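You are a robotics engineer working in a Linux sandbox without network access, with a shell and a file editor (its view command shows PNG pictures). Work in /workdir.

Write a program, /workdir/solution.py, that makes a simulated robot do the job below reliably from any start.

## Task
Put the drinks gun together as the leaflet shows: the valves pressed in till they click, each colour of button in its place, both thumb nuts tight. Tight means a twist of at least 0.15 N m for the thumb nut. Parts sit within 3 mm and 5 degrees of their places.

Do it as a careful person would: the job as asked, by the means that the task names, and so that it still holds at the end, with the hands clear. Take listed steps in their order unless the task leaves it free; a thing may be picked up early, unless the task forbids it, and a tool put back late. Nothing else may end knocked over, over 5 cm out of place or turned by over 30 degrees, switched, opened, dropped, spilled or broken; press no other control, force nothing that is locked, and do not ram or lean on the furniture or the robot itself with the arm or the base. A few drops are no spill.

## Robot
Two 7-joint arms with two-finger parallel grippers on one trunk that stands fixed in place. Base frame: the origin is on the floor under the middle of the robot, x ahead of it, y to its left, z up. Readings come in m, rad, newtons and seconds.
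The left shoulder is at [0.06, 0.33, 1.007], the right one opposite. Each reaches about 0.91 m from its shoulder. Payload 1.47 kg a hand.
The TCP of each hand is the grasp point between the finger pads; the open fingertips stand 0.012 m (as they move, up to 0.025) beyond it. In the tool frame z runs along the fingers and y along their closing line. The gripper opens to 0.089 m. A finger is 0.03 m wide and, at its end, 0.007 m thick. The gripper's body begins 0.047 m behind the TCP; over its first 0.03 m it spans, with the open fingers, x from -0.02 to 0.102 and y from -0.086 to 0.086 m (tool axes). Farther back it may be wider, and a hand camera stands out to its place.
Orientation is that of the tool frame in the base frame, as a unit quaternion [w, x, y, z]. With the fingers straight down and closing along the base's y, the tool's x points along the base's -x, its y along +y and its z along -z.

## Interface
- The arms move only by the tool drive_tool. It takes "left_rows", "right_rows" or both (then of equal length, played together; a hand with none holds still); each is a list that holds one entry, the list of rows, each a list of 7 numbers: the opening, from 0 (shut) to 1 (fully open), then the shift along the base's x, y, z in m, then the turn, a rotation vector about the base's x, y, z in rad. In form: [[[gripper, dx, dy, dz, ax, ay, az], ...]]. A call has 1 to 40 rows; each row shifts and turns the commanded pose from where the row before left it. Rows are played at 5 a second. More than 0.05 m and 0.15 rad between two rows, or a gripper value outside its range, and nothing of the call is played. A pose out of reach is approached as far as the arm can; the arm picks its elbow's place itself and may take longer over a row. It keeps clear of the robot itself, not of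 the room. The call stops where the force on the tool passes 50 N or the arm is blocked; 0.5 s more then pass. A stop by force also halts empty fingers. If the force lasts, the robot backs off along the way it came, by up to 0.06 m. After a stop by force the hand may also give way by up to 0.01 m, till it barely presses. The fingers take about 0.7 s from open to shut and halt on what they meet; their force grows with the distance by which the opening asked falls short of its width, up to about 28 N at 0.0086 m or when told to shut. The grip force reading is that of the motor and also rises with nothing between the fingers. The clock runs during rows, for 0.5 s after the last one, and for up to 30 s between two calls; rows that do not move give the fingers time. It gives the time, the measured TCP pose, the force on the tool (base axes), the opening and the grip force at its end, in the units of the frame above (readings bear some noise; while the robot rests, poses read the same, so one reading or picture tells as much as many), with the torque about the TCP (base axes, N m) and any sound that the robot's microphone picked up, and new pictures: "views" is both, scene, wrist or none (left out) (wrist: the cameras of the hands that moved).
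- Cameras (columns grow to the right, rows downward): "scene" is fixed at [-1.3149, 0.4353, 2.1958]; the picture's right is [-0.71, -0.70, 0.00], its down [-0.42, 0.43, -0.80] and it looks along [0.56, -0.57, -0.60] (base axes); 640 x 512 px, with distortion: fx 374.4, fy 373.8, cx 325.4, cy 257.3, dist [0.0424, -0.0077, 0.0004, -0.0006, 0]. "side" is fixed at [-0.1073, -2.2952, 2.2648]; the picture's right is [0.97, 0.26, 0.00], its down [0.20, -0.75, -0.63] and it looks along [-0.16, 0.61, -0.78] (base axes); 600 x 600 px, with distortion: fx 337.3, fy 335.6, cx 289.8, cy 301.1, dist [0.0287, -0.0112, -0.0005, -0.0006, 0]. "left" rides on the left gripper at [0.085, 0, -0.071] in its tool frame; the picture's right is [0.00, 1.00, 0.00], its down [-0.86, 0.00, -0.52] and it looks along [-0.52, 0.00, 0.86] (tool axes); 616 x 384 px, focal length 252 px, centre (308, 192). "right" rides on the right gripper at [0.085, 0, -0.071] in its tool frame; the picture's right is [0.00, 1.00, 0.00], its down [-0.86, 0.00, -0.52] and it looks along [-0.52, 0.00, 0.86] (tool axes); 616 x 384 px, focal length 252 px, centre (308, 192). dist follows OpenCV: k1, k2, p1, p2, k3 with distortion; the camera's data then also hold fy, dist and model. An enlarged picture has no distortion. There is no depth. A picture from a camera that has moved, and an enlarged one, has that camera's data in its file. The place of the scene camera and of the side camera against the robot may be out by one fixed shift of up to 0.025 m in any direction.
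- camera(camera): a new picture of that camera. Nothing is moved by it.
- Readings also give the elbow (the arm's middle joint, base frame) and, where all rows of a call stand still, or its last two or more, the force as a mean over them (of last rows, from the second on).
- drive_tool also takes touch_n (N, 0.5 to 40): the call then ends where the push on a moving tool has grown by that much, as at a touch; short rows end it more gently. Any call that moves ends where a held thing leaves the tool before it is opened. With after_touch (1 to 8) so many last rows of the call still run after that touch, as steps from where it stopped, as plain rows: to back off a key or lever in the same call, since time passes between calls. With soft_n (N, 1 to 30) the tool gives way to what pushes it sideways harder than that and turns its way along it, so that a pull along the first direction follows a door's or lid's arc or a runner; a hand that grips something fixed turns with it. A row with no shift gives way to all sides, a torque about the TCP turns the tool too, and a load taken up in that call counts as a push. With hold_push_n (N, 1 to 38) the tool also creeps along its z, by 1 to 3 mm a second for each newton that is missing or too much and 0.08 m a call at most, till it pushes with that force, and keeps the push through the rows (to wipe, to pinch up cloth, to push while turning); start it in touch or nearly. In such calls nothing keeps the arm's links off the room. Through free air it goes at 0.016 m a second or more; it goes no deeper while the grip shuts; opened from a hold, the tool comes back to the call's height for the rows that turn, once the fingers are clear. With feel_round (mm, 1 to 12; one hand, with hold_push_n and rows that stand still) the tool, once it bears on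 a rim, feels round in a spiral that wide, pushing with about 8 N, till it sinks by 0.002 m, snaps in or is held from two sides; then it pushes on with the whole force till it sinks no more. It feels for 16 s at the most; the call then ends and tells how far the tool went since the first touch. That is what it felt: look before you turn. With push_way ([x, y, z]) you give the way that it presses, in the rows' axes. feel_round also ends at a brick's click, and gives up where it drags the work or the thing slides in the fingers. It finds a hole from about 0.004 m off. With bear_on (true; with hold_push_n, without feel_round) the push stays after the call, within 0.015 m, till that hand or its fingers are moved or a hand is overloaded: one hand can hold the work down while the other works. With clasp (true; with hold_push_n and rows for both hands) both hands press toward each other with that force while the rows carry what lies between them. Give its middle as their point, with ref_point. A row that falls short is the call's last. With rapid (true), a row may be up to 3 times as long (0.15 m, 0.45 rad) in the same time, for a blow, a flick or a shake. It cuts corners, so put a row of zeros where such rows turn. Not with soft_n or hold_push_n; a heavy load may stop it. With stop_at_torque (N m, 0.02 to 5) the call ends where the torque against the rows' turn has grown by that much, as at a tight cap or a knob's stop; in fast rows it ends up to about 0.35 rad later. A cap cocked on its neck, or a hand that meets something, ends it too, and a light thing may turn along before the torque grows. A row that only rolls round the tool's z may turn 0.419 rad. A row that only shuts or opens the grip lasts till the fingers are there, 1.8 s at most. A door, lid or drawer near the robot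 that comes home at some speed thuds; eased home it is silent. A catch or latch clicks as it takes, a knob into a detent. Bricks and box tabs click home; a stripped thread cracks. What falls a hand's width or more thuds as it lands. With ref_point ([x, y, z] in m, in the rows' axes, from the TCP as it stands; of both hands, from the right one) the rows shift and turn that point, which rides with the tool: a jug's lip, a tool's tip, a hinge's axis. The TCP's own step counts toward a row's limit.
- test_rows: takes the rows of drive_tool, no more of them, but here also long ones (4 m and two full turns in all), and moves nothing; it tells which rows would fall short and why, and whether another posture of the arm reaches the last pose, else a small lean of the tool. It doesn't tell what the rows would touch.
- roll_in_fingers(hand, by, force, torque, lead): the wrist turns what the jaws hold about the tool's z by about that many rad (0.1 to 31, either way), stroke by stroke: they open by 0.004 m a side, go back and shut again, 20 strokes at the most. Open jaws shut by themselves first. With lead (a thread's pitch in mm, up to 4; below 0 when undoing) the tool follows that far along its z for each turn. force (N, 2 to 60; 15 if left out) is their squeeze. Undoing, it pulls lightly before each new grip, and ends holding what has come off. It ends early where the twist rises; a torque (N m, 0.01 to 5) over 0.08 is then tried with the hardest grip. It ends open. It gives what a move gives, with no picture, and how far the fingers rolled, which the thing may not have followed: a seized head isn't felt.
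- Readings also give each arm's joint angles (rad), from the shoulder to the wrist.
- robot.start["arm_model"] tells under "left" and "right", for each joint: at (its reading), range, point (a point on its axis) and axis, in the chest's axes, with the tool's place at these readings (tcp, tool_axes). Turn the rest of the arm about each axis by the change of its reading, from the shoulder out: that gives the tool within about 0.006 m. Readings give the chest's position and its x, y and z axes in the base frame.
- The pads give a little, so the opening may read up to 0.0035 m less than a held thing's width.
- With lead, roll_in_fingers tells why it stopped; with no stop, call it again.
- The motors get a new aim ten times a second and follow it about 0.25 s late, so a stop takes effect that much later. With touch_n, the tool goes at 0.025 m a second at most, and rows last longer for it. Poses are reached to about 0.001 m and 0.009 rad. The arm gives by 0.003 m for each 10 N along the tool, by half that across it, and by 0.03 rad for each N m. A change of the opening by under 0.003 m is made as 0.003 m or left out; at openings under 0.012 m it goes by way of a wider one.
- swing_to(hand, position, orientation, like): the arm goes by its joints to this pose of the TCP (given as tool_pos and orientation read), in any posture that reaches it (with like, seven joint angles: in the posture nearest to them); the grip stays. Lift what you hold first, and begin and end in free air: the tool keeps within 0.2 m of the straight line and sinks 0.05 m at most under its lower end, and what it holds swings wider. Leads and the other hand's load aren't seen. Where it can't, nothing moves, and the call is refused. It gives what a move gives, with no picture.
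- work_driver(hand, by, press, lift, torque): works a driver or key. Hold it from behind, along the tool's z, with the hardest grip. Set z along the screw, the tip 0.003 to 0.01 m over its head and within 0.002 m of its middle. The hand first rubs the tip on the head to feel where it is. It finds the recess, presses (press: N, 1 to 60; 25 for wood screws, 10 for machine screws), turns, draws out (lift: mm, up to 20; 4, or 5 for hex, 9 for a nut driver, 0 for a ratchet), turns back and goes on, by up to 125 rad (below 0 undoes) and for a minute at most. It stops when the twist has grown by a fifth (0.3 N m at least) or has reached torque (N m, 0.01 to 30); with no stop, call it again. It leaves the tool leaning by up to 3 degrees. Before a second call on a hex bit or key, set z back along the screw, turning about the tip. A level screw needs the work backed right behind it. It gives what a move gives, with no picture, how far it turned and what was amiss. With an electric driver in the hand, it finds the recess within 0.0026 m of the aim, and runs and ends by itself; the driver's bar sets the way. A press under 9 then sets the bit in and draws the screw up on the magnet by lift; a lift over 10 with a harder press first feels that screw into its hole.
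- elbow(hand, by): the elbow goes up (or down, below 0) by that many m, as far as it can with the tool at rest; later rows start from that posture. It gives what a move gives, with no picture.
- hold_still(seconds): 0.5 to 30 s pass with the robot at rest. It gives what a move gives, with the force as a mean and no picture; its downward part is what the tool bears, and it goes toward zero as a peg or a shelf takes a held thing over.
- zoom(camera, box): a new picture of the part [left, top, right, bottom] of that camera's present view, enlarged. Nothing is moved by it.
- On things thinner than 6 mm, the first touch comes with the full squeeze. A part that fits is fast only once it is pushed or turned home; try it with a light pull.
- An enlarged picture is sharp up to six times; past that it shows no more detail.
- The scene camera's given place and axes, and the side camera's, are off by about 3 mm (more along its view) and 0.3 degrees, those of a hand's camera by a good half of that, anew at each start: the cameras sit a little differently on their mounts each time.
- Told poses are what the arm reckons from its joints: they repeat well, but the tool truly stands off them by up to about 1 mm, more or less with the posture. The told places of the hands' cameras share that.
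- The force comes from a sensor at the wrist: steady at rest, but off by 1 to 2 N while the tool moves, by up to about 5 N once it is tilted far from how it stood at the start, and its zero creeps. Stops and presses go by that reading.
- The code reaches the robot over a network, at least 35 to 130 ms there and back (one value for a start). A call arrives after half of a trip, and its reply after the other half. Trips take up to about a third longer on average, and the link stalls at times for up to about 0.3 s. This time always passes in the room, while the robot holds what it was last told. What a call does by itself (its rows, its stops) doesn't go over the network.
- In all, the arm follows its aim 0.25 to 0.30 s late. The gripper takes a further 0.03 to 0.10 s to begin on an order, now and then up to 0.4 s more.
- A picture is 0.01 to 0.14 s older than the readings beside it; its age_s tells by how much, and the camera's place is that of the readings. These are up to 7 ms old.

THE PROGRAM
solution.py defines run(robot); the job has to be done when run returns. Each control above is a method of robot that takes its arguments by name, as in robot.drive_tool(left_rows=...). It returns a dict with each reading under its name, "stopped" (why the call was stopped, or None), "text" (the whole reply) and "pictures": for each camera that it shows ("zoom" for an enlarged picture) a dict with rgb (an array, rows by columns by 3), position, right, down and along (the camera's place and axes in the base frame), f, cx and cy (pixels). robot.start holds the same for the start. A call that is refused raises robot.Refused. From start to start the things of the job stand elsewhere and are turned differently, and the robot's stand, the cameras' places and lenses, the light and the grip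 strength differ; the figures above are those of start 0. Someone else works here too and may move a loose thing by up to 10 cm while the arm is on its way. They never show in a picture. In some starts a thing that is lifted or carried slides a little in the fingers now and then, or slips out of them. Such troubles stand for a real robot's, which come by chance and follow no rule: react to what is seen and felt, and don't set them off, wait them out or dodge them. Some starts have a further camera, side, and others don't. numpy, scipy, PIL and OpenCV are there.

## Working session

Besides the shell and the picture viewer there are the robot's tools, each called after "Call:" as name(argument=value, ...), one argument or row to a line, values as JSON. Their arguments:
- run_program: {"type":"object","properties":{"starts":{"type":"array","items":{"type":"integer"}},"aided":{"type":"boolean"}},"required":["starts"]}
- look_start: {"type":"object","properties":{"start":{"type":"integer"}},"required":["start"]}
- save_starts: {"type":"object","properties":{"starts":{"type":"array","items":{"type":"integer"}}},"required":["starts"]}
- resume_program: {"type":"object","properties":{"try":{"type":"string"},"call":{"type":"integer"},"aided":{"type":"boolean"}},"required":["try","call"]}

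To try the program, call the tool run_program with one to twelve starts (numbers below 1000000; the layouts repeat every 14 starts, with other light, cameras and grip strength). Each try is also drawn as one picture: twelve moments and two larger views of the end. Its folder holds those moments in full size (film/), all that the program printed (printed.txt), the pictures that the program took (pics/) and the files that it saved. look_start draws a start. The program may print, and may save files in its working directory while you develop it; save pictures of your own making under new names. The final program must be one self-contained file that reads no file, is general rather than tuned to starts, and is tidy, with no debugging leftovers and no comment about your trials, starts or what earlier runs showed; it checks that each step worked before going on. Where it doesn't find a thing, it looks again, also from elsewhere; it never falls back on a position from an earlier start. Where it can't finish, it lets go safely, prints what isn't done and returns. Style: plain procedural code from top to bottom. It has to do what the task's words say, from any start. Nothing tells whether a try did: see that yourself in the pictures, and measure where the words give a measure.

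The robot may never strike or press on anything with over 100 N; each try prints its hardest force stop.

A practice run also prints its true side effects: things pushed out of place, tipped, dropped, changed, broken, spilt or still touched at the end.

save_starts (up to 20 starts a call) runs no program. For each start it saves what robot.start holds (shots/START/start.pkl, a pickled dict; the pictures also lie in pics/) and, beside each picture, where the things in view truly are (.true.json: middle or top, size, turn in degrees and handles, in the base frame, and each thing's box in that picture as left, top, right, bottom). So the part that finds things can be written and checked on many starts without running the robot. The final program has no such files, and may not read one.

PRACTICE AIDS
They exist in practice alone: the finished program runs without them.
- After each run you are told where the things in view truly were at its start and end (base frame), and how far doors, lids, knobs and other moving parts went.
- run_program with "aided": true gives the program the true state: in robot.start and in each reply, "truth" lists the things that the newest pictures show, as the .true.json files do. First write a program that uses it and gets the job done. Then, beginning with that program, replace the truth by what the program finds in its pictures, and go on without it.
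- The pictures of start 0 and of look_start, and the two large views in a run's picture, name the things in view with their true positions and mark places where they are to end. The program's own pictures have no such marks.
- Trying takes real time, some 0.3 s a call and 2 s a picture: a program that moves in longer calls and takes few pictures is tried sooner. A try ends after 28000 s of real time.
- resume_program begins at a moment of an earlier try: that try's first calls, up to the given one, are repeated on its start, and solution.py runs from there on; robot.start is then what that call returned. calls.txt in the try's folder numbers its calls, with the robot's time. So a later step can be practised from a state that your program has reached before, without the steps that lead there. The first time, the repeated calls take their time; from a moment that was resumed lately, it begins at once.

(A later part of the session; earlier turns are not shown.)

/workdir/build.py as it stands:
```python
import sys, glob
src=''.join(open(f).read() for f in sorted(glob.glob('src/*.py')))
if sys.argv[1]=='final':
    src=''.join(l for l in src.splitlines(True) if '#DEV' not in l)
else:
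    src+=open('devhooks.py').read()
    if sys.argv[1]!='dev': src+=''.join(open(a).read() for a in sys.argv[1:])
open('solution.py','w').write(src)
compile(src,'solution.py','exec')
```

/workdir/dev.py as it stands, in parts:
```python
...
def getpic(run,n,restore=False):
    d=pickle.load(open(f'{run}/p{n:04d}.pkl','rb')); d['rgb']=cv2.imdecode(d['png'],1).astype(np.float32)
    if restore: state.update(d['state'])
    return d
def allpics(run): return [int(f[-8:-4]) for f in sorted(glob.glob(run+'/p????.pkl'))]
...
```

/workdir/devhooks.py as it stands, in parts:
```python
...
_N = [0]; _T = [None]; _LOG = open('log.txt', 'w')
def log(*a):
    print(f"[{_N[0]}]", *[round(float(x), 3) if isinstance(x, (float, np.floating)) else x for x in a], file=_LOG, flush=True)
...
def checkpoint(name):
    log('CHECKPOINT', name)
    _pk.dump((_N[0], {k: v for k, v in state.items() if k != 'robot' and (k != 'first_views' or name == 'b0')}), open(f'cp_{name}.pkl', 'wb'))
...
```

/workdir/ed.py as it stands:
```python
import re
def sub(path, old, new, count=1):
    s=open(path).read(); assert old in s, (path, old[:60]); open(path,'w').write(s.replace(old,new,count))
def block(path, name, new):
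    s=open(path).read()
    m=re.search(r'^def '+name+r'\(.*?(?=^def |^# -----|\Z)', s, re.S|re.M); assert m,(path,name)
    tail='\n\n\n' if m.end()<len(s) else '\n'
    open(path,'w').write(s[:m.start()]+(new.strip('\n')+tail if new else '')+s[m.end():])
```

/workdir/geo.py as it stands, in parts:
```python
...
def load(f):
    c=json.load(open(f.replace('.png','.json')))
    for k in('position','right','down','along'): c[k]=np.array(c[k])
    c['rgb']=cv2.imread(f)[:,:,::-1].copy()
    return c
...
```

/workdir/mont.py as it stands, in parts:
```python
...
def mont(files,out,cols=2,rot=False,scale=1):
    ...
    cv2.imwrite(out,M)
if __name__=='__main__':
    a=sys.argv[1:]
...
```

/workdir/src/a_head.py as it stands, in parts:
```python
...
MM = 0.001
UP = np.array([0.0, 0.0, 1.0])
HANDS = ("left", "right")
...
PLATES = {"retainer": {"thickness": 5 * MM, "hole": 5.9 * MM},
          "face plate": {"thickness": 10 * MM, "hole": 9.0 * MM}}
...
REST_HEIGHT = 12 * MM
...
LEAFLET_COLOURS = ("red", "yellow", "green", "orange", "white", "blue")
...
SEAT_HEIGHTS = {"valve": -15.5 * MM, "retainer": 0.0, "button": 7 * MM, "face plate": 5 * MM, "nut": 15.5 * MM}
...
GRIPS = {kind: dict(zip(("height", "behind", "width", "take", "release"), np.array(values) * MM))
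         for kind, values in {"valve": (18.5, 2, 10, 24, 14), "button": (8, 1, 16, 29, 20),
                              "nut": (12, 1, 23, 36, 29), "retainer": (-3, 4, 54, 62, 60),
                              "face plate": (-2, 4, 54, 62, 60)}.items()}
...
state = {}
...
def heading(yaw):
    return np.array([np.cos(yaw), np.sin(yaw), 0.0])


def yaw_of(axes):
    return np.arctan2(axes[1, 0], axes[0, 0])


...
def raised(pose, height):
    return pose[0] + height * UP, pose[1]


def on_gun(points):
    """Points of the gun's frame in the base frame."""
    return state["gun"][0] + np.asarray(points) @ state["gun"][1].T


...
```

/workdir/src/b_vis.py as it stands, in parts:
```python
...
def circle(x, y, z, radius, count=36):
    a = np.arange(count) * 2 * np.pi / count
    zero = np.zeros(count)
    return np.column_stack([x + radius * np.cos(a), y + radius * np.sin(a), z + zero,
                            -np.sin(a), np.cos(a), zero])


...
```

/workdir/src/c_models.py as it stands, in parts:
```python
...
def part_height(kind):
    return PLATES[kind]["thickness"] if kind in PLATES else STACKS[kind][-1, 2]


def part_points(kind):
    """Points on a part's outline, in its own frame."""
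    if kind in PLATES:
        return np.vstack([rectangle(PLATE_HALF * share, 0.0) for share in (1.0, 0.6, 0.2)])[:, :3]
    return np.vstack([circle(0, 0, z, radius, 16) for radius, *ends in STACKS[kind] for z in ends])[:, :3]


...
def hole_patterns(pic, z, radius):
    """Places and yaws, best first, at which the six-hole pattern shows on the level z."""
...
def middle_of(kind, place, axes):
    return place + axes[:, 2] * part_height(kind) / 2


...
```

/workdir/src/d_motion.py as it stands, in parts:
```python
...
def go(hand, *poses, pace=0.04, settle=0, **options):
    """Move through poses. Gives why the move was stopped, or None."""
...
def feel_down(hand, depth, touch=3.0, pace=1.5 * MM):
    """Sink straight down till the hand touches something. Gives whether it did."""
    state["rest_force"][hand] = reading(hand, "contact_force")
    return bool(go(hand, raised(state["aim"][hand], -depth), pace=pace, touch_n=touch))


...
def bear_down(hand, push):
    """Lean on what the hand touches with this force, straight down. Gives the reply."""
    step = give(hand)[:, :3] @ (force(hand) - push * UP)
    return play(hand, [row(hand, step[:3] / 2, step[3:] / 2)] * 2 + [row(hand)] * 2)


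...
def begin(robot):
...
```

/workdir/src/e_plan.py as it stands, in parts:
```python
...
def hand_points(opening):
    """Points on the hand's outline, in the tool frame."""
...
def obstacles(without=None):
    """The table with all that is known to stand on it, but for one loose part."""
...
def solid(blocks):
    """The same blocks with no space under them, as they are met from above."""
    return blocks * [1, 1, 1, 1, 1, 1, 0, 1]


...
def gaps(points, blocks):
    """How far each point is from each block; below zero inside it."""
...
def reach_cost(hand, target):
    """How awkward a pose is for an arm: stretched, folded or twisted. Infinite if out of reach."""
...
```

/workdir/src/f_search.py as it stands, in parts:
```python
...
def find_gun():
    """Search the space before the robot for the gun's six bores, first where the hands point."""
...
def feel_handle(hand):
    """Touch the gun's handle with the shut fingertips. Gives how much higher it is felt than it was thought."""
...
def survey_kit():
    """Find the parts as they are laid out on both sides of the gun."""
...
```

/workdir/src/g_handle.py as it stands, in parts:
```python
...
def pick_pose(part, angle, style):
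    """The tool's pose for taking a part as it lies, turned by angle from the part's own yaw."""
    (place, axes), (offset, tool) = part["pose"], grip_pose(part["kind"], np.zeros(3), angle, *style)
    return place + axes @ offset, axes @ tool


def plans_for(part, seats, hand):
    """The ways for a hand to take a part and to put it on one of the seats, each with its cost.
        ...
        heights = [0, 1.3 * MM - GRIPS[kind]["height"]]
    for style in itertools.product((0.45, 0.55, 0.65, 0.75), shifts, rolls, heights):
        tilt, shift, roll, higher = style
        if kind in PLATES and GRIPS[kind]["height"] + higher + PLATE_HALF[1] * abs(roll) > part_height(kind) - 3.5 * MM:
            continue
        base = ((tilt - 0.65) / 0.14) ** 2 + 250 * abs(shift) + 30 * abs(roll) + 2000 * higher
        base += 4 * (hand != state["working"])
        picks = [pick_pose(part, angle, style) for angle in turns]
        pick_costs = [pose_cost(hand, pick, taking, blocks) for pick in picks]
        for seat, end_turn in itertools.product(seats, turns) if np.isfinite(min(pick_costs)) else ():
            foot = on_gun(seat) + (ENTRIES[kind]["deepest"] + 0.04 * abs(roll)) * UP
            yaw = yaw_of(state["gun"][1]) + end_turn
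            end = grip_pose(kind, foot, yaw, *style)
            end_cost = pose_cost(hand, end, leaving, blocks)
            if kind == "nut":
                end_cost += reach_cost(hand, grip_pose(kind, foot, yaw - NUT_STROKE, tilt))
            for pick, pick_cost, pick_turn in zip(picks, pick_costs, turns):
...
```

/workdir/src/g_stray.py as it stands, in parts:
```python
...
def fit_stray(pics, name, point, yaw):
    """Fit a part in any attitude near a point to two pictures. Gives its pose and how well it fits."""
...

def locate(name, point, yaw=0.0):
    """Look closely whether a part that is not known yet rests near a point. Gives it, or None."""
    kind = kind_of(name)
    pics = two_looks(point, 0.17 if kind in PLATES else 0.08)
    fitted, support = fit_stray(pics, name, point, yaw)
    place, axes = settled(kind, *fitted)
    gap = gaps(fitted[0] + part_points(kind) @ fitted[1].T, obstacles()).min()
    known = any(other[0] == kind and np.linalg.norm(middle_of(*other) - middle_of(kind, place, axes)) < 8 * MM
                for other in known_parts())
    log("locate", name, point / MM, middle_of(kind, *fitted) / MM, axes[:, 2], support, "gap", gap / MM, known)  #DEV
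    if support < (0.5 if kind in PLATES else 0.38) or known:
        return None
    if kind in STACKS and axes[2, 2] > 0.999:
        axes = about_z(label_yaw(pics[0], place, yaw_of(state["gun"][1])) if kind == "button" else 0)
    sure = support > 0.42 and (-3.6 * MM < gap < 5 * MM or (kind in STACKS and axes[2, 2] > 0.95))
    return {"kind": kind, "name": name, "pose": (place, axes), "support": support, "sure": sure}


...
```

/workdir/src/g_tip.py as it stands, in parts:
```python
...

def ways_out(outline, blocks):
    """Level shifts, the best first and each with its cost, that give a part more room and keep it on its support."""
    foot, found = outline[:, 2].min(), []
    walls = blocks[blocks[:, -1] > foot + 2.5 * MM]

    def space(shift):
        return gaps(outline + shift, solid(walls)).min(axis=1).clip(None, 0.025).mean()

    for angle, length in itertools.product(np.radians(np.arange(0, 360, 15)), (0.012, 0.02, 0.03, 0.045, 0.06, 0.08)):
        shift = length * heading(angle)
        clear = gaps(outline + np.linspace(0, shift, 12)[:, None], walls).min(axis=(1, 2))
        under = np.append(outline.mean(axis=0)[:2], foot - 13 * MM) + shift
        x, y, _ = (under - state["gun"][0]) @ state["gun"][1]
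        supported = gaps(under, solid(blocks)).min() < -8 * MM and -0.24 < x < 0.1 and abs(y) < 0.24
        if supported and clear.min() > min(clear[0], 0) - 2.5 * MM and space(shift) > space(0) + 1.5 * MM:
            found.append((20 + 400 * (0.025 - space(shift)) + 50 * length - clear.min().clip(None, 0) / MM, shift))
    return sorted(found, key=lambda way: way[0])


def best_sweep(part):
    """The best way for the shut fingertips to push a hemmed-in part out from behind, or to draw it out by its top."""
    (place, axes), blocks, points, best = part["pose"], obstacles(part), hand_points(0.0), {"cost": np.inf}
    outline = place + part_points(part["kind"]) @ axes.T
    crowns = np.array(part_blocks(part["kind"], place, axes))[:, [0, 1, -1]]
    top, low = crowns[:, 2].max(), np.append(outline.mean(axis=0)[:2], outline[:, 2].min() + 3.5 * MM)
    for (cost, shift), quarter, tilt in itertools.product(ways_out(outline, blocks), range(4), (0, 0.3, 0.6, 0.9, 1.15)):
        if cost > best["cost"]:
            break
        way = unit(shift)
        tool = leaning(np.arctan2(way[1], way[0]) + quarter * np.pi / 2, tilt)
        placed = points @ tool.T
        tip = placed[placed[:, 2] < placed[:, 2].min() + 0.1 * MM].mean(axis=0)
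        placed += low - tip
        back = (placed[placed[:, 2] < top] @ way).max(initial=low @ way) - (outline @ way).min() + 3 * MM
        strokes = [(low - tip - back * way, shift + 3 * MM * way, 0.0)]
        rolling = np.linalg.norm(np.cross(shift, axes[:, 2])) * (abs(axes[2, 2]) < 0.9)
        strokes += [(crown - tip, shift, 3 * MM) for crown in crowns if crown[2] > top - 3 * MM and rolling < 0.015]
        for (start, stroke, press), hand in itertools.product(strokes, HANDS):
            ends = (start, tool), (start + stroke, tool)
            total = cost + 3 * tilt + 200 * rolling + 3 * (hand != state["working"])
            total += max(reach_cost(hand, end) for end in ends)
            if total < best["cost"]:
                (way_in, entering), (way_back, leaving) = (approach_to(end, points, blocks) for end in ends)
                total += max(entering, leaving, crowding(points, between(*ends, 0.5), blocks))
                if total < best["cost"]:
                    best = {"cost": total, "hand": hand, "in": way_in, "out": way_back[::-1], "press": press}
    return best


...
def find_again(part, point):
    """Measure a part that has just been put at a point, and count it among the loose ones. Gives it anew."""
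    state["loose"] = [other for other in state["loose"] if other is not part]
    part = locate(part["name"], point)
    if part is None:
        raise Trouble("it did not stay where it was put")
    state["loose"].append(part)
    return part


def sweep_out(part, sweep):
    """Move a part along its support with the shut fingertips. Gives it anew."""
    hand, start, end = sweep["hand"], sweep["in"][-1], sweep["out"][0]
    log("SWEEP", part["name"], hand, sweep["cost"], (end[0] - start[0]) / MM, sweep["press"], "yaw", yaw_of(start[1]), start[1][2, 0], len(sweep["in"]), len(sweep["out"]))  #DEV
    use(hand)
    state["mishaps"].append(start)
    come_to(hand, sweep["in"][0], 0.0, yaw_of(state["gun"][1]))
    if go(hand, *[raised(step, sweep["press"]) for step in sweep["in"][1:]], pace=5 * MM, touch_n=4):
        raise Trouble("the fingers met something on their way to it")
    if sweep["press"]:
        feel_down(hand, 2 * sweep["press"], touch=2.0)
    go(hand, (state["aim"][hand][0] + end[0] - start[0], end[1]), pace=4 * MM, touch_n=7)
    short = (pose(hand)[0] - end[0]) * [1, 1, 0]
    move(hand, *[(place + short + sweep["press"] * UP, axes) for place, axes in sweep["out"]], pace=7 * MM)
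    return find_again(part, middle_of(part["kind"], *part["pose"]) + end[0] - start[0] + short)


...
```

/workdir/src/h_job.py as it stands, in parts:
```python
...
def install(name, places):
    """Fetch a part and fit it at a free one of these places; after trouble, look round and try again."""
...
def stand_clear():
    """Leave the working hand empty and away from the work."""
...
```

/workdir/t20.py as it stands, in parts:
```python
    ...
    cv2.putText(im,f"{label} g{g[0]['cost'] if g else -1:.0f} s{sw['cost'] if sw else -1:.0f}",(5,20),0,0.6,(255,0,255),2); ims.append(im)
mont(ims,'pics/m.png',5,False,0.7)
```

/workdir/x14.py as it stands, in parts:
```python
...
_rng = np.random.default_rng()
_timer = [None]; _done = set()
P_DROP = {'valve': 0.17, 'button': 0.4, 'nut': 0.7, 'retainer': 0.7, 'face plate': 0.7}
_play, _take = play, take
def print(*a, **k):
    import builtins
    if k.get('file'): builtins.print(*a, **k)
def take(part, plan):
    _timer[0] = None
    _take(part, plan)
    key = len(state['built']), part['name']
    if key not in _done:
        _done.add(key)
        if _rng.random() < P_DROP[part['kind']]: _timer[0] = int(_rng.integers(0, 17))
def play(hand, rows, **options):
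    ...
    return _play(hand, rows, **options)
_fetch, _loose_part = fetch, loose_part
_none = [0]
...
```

```bash
cd /workdir && python3 - <<'E'
from ed import *
block('src/g_tip.py','ways_out','''
def ways_out(part, outline, blocks):
    """Level shifts, the best first and each with its cost, that give a part more room and keep it on its support."""
    kind, foot, found = part["kind"], outline[:, 2].min(), []
    walls, hands = blocks[blocks[:, -1] > foot + 2.5 * MM], np.zeros((0, 3))
    if kind in PLATES:
        walls = walls[(gaps(outline * [1, 1, 0], solid(walls)).min(axis=0) > 0) | (walls[:, -1] > outline[:, 2].max())]
        picks = [pick_pose(part, angle, (0.65, 0, 0, 5 * MM)) for angle in (0, np.pi)]
        place, axes = min(picks, key=lambda pick: min(reach_cost(hand, pick) for hand in HANDS))
        hands = place + hand_points(GRIPS[kind]["take"]) @ axes.T

    def hindrance(shift):
        if kind in PLATES:
            return 600 * (4 * MM - gaps(hands + shift, solid(blocks[1:])).min(axis=0)).clip(0).sum()
        return 400 * (0.025 - gaps(outline + shift, solid(walls)).min(axis=1)).clip(0).mean()

    def farthest(shift):
        return ((outline + shift - state["gun"][0]) @ state["gun"][1][:, 0]).max()

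    for angle, length in itertools.product(np.radians(np.arange(0, 360, 15)), (0.012, 0.02, 0.03, 0.045, 0.06, 0.08)):
        shift = length * heading(angle)
        clear = gaps(outline + np.linspace(0, shift, 12)[:, None], walls).min(axis=(1, 2))
        under = np.append(outline.mean(axis=0)[:2], foot - 13 * MM) + shift
        x, y, _ = (under - state["gun"][0]) @ state["gun"][1]
        supported = gaps(under, solid(blocks)).min() < -8 * MM and x > -0.24 and abs(y) < 0.24
        free = clear.min() > min(clear[0], 0) - 2.5 * MM and farthest(shift) < max(0.095, farthest(0))
        if supported and free and hindrance(shift) < min(hindrance(0) - 0.6, 0.9 * hindrance(0)):
            found.append((20 + hindrance(shift) + 50 * length - clear.min().clip(None, 0) / MM, shift))
    return sorted(found, key=lambda way: way[0])
''')
sub('src/g_tip.py','''    top, low = crowns[:, 2].max(), np.append(outline.mean(axis=0)[:2], outline[:, 2].min() + 3.5 * MM)
    for (cost, shift), quarter, tilt in itertools.product(ways_out(outline, blocks), range(4), (0, 0.3, 0.6, 0.9, 1.15)):
''','''    top, low = crowns[:, 2].max(), np.append(outline.mean(axis=0)[:2], outline[:, 2].min())
    low[2] += min(3.5 * MM, 0.4 * part_height(part["kind"]))
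    if part["kind"] in PLATES:
        crowns = place + np.array([[x, y, part_height(part["kind"])] for x in (-0.012, 0.012) for y in (-0.02, 0, 0.02)]) @ axes.T
        top = crowns[:, 2].min()
    shifts = ways_out(part, outline, blocks)
    for (cost, shift), quarter, tilt in itertools.product(shifts, range(4), (0, 0.3, 0.6, 0.9, 1.15)):
''')
sub('src/g_tip.py','''        feel_down(hand, 2 * sweep["press"], touch=2.0)
    go(hand, (state["aim"][hand][0] + end[0] - start[0], end[1]), pace=4 * MM, touch_n=7)
''','''        feel_down(hand, 2 * sweep["press"], touch=2.0)
    if sweep["press"] and part["kind"] in PLATES:
        bear_down(hand, 7)
    go(hand, (state["aim"][hand][0] + end[0] - start[0], end[1]), pace=4 * MM, touch_n=7 + 7 * (part["kind"] in PLATES))
''')
sub('src/g_tip.py','part = locate(part["name"], point)','part = locate(part["name"], point, yaw_of(part["pose"][1]))')
sub('src/g_stray.py','def locate(name, point, yaw=0.0):','def locate(name, point, yaw):')
sub('src/g_stray.py','''    fitted, support = fit_stray(pics, name, point, yaw)
''','''    patterns = hole_patterns(pics[0], point[2], PLATES[kind]["hole"]) if kind in PLATES else []
    point, yaw = next((spot for score, *spot in patterns if score > 0.35 and np.linalg.norm(spot[0] - point) < 0.045),
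                      (point, yaw))
    fitted, support = fit_stray(pics, name, point, yaw)
''')
E
cat > t24.py <<'E'
from dev import *
import time,sys
def show(cases,cols=4):
  ims=[]
  for label,st in cases:
    state.update(st); state['mishaps']=[]; state['held']=None
    part=[p for p in state['loose'] if 'sure' in p and p['kind'] in PLATES][-1]; k=part['kind']
    seats=[SEAT_HEIGHTS[k]*UP]
    plans=sorted((pl for h in HANDS for pl in plans_for(part,seats,h)),key=lambda p:p['cost'])
    t1=time.time(); sw=best_sweep(part); sw=dict(sw,start=sw['in'][-1],stroke=sw['out'][0][0]-sw['in'][-1][0]) if 'in' in sw else None; t2=time.time()
    print(label,k,'plan',plans and (round(plans[0]['cost']),round(plans[0]['pick_cost']),plans[0]['style']),'sweep',sw and (round(sw['cost'],1),sw['stroke']@state['gun'][1]*1e3,sw['press'],round(sw['start'][1][2,0],2)),round(t2-t1,1))
    im=np.full((520,520,3),255,np.uint8)
    mid=(middle_of(k,*part['pose'])-state['gun'][0])@state['gun'][1]
    xs,ys=np.meshgrid(np.linspace(0.2,-0.2,520)+mid[0],np.linspace(0.2,-0.2,520)+mid[1],indexing='ij')
    P=on_gun(np.dstack([xs,ys,0*xs]))
    for b in sorted(obstacles(part)[1:],key=lambda b:b[-1]):
        P[...,2]=(b[-1]+max(b[-2],0.7))/2
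        im[gaps(P,b[None])[...,0]<0]=int(230-(b[-1]-0.73)*1800)
    def dots(pts,col):
        for q in (pts-state['gun'][0])@state['gun'][1]:
            cv2.circle(im,(int(260-(q[1]-mid[1])*1300),int(260-(q[0]-mid[0])*1300)),2,col,-1)
    o=part['pose'][0]+part_points(k)[:88]@part['pose'][1].T; dots(o,(0,0,255))
    if sw:
        pts=hand_points(0)[:66]@sw['start'][1].T+sw['start'][0]; dots(pts,(0,160,0)); dots(o+sw['stroke'],(0,255,0))
    if plans: dots(hand_points(0.062)[:66]@plans[0]['pick'][1].T+plans[0]['pick'][0],(255,0,0))
    cv2.putText(im,f"{label} p{plans[0]['pick_cost'] if plans else -1:.0f} s{sw['cost'] if sw else -1:.0f} n{part['pose'][1][:,2]}",(5,20),0,0.6,(255,0,255),2); ims.append(im)
  mont(ims,'pics/m.png',cols,False,0.8)
if __name__=='__main__':
    cases=[]
    for a in sys.argv[1:]:
        r,n=a.split(':'); r='runs/'+r; n=int(n)
        import os
        cases.append((a[-9:],pickle.load(open(f'{r}/hard{n}.pkl','rb')) if os.path.exists(f'{r}/hard{n}.pkl') else getpic(r,min(m for m in allpics(r) if m>n))['state']))
    show(cases)
E
python3 t24.py 028_start5:269 028_start5:306 028_start6:619 028_start6:657
```

```text
tart5:269 retainer plan [] sweep (np.float64(22.4), array([ 7.73, 28.99,  0.  ]), 0.003, np.float64(0.3)) 1.2Traceback (most recent call last):
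  File "/workdir/t24.py", line 34, in <module>
    show(cases)
    ~~~~^^^^^^^
  File "/workdir/t24.py", line 7, in show
    part=[p for p in state['loose'] if 'sure' in p and p['kind'] in PLATES][-1]; k=part['kind']
         ~~~~~~~~~~~~~~~~~~~~~~~~~~~~~~~~~~~~~~~~~~~~~~~~~~~~~~~~~~~~~~~~~~^^^^
IndexError: list index out of range
```

View /workdir/pics/m.png

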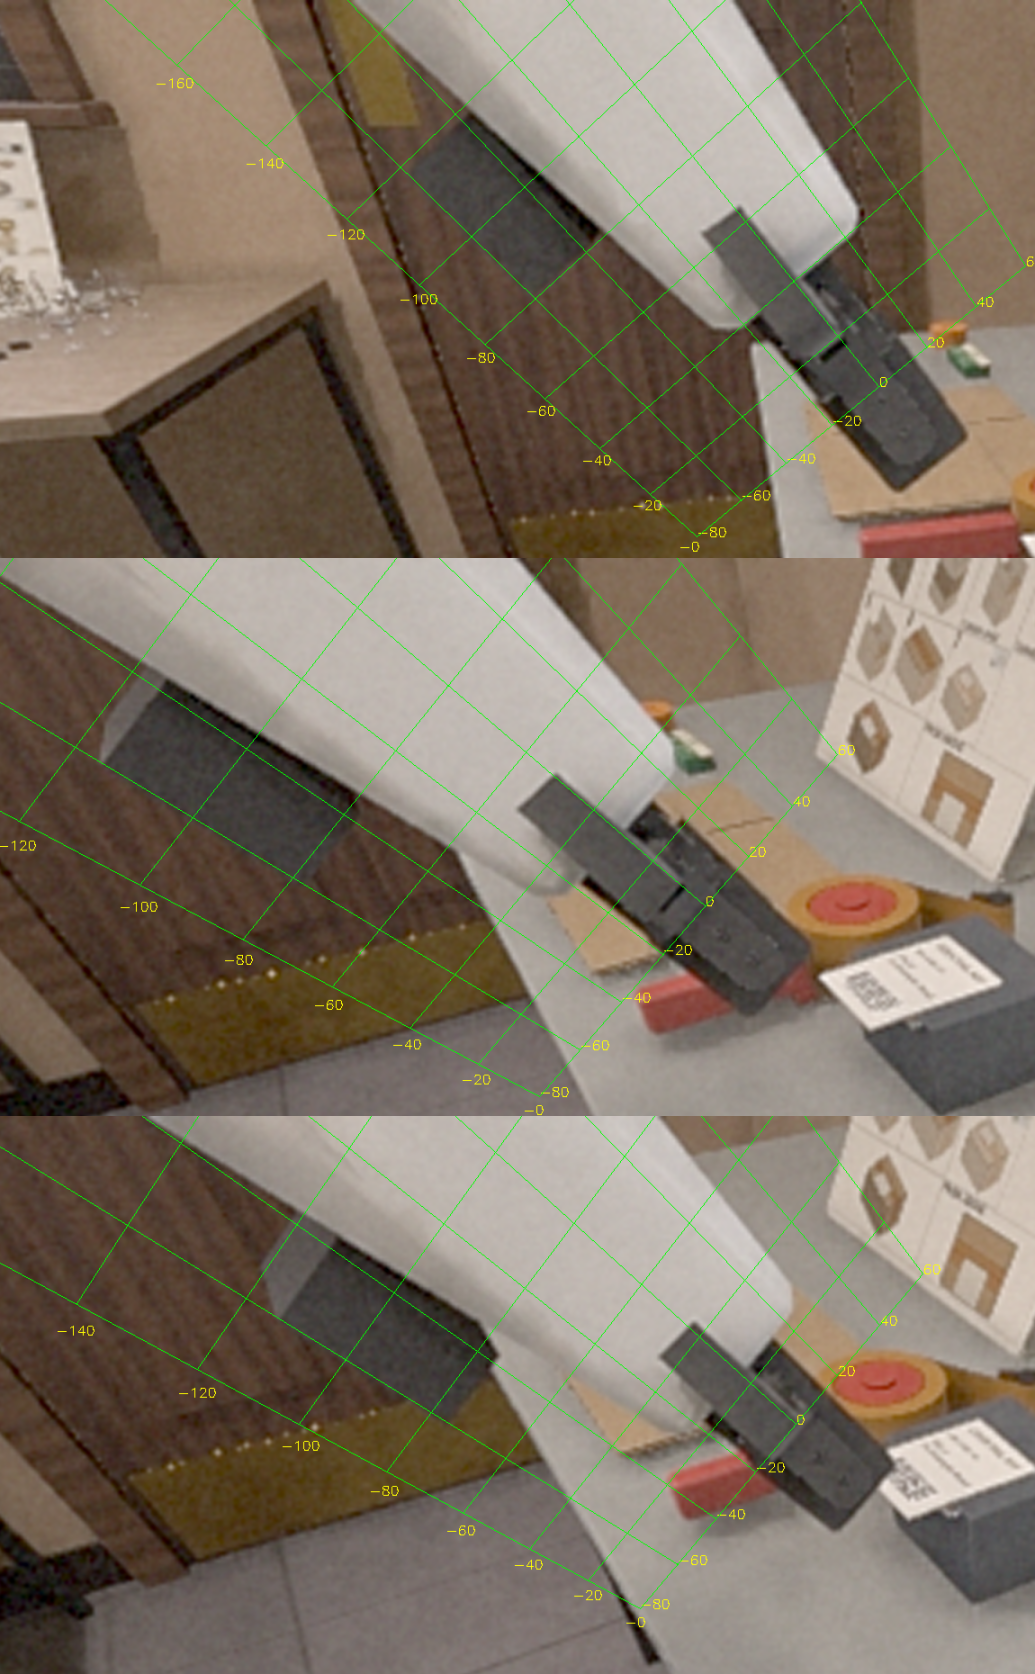

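```bash
cd /workdir && python3 - <<'E'
from ed import *
sub('t24.py',"getpic(r,min(m for m in allpics(r) if m>n))['state']","next(s for s in (getpic(r,m)['state'] for m in allpics(r) if m>n) if any('sure' in p and p['kind'] in PLATES for p in s['loose']))")
E
python3 t24.py 028_start5:269 028_start5:306 028_start6:619 028_start6:657
```

```text
Traceback (most recent call last):
  File "/workdir/t24.py", line 33, in <module>
    cases.append((a[-9:],pickle.load(open(f'{r}/hard{n}.pkl','rb')) if os.path.exists(f'{r}/hard{n}.pkl') else next(s for s in (getpic(r,m)['state'] for m in allpics(r) if m>n) if any('sure' in p and p['kind'] in PLATES for p in s['loose']))))
                                                                                                               ~~~~^^^^^^^^^^^^^^^^^^^^^^^^^^^^^^^^^^^^^^^^^^^^^^^^^^^^^^^^^^^^^^^^^^^^^^^^^^^^^^^^^^^^^^^^^^^^^^^^^^^^^^^^^^^^^^^^^^^^^^^^^^^^^^
StopIteration
```

```bash
cd /workdir && python3 t24.py 028_start5:269 028_start6:619 028_start6:657; python3 - <<'E'
s=open('x14.py').read()
a=s.index('_fetch, _loose_part')
s=s[:a].replace("P_DROP = {'valve': 0.17, 'button': 0.4, 'nut': 0.7, 'retainer': 0.7, 'face plate': 0.7}","P_DROP = {'retainer': 1, 'face plate': 1}").replace("int(_rng.integers(0, 17))","int(_rng.integers(0, 15))")
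s+='''
_best_plan = best_plan
def best_plan(part, seats):
    if 'sure' in part: _pk.dump({k: v for k, v in state.items() if k not in ('robot', 'first_views')}, open(f'hard{_N[0]}.pkl', 'wb'))
    return _best_plan(part, seats)
class Skip(Exception): pass
_take_stock = take_stock; _stocks = [0]
def take_stock():
    _stocks[0] += 1
    if _stocks[0] > 3: raise Skip()
    _take_stock()
def run(robot):
    import builtins
    steps = [("retainer", [np.zeros(3)]), ("face plate", [np.zeros(3)])]
    begin(robot)
    state["wanted"] = ['valve'] * 6 + [f"{colour} button" for colour in LEAFLET_COLOURS] + ['nut'] * 2 + [n for n, _ in steps]
    find_gun(); state["gun"] = raised(state["gun"], feel_handle(state["working"])); survey_kit(); checkpoint("b0")
    state["wanted"] = [n for n, _ in steps]
    for name, places in steps:
        _stocks[0] = 0
        try:
            install(name, places); builtins.print('ok', name, _N[0])
        except (Trouble, Skip) as t:
            builtins.print('FAILED', name, _N[0]); log('FAILED', name)
            break
    stand_clear()
'''
open('x17.py','w').write(s)
E
python3 build.py x17.py
```

```text
tart5:269 retainer plan [] sweep (np.float64(22.4), array([ 7.73, 28.99,  0.  ]), 0.003, np.float64(0.3)) 1.2
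tart6:619 retainer plan [] sweep None 0.4
tart6:657 retainer plan [] sweep None 0.5
```

View /workdir/pics/m.png

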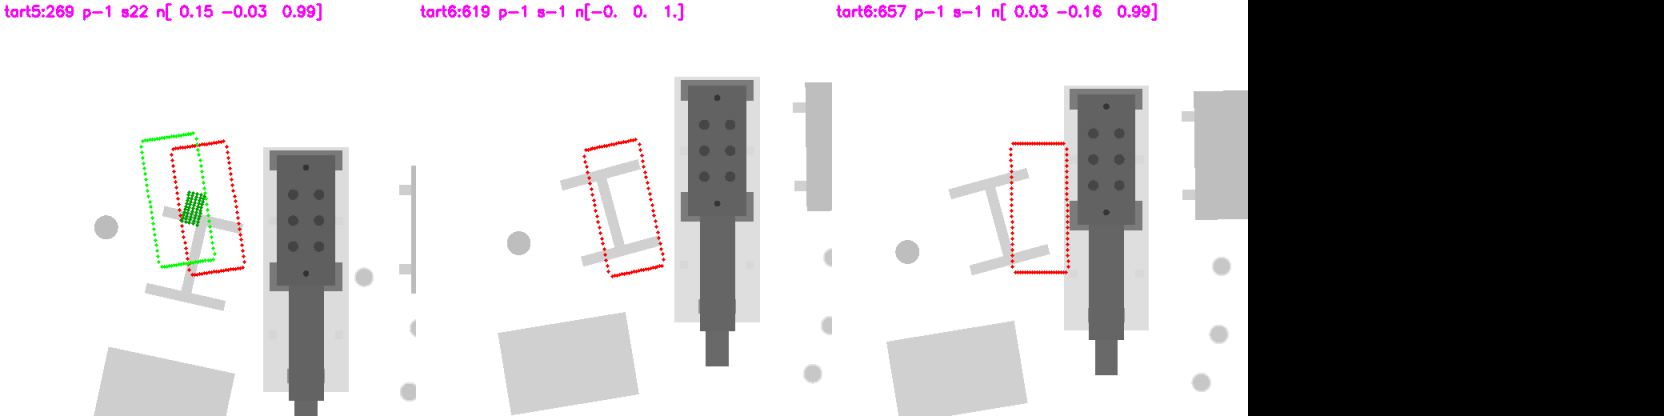

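```bash
cd /workdir && python3 - <<'E'
from ed import *
sub('src/g_tip.py','under = np.append(outline.mean(axis=0)[:2], foot - 13 * MM) + shift','under = np.append(outline.mean(axis=0)[:2], foot - 13 * MM - REST_HEIGHT * (kind in PLATES)) + shift')
E
python3 t24.py 028_start5:269 028_start6:619 028_start6:657; python3 build.py x17.py
```

```text
tart5:269 retainer plan [] sweep (np.float64(22.4), array([ 7.73, 28.99,  0.  ]), 0.003, np.float64(0.3)) 1.3
tart6:619 retainer plan [] sweep (np.float64(22.6), array([-10.01,  17.32,   0.  ]), 0.003, np.float64(0.3)) 1.0
tart6:657 retainer plan [] sweep (np.float64(24.9), array([-15.55,  57.95,   0.  ]), 0.003, np.float64(0.56)) 0.9
```

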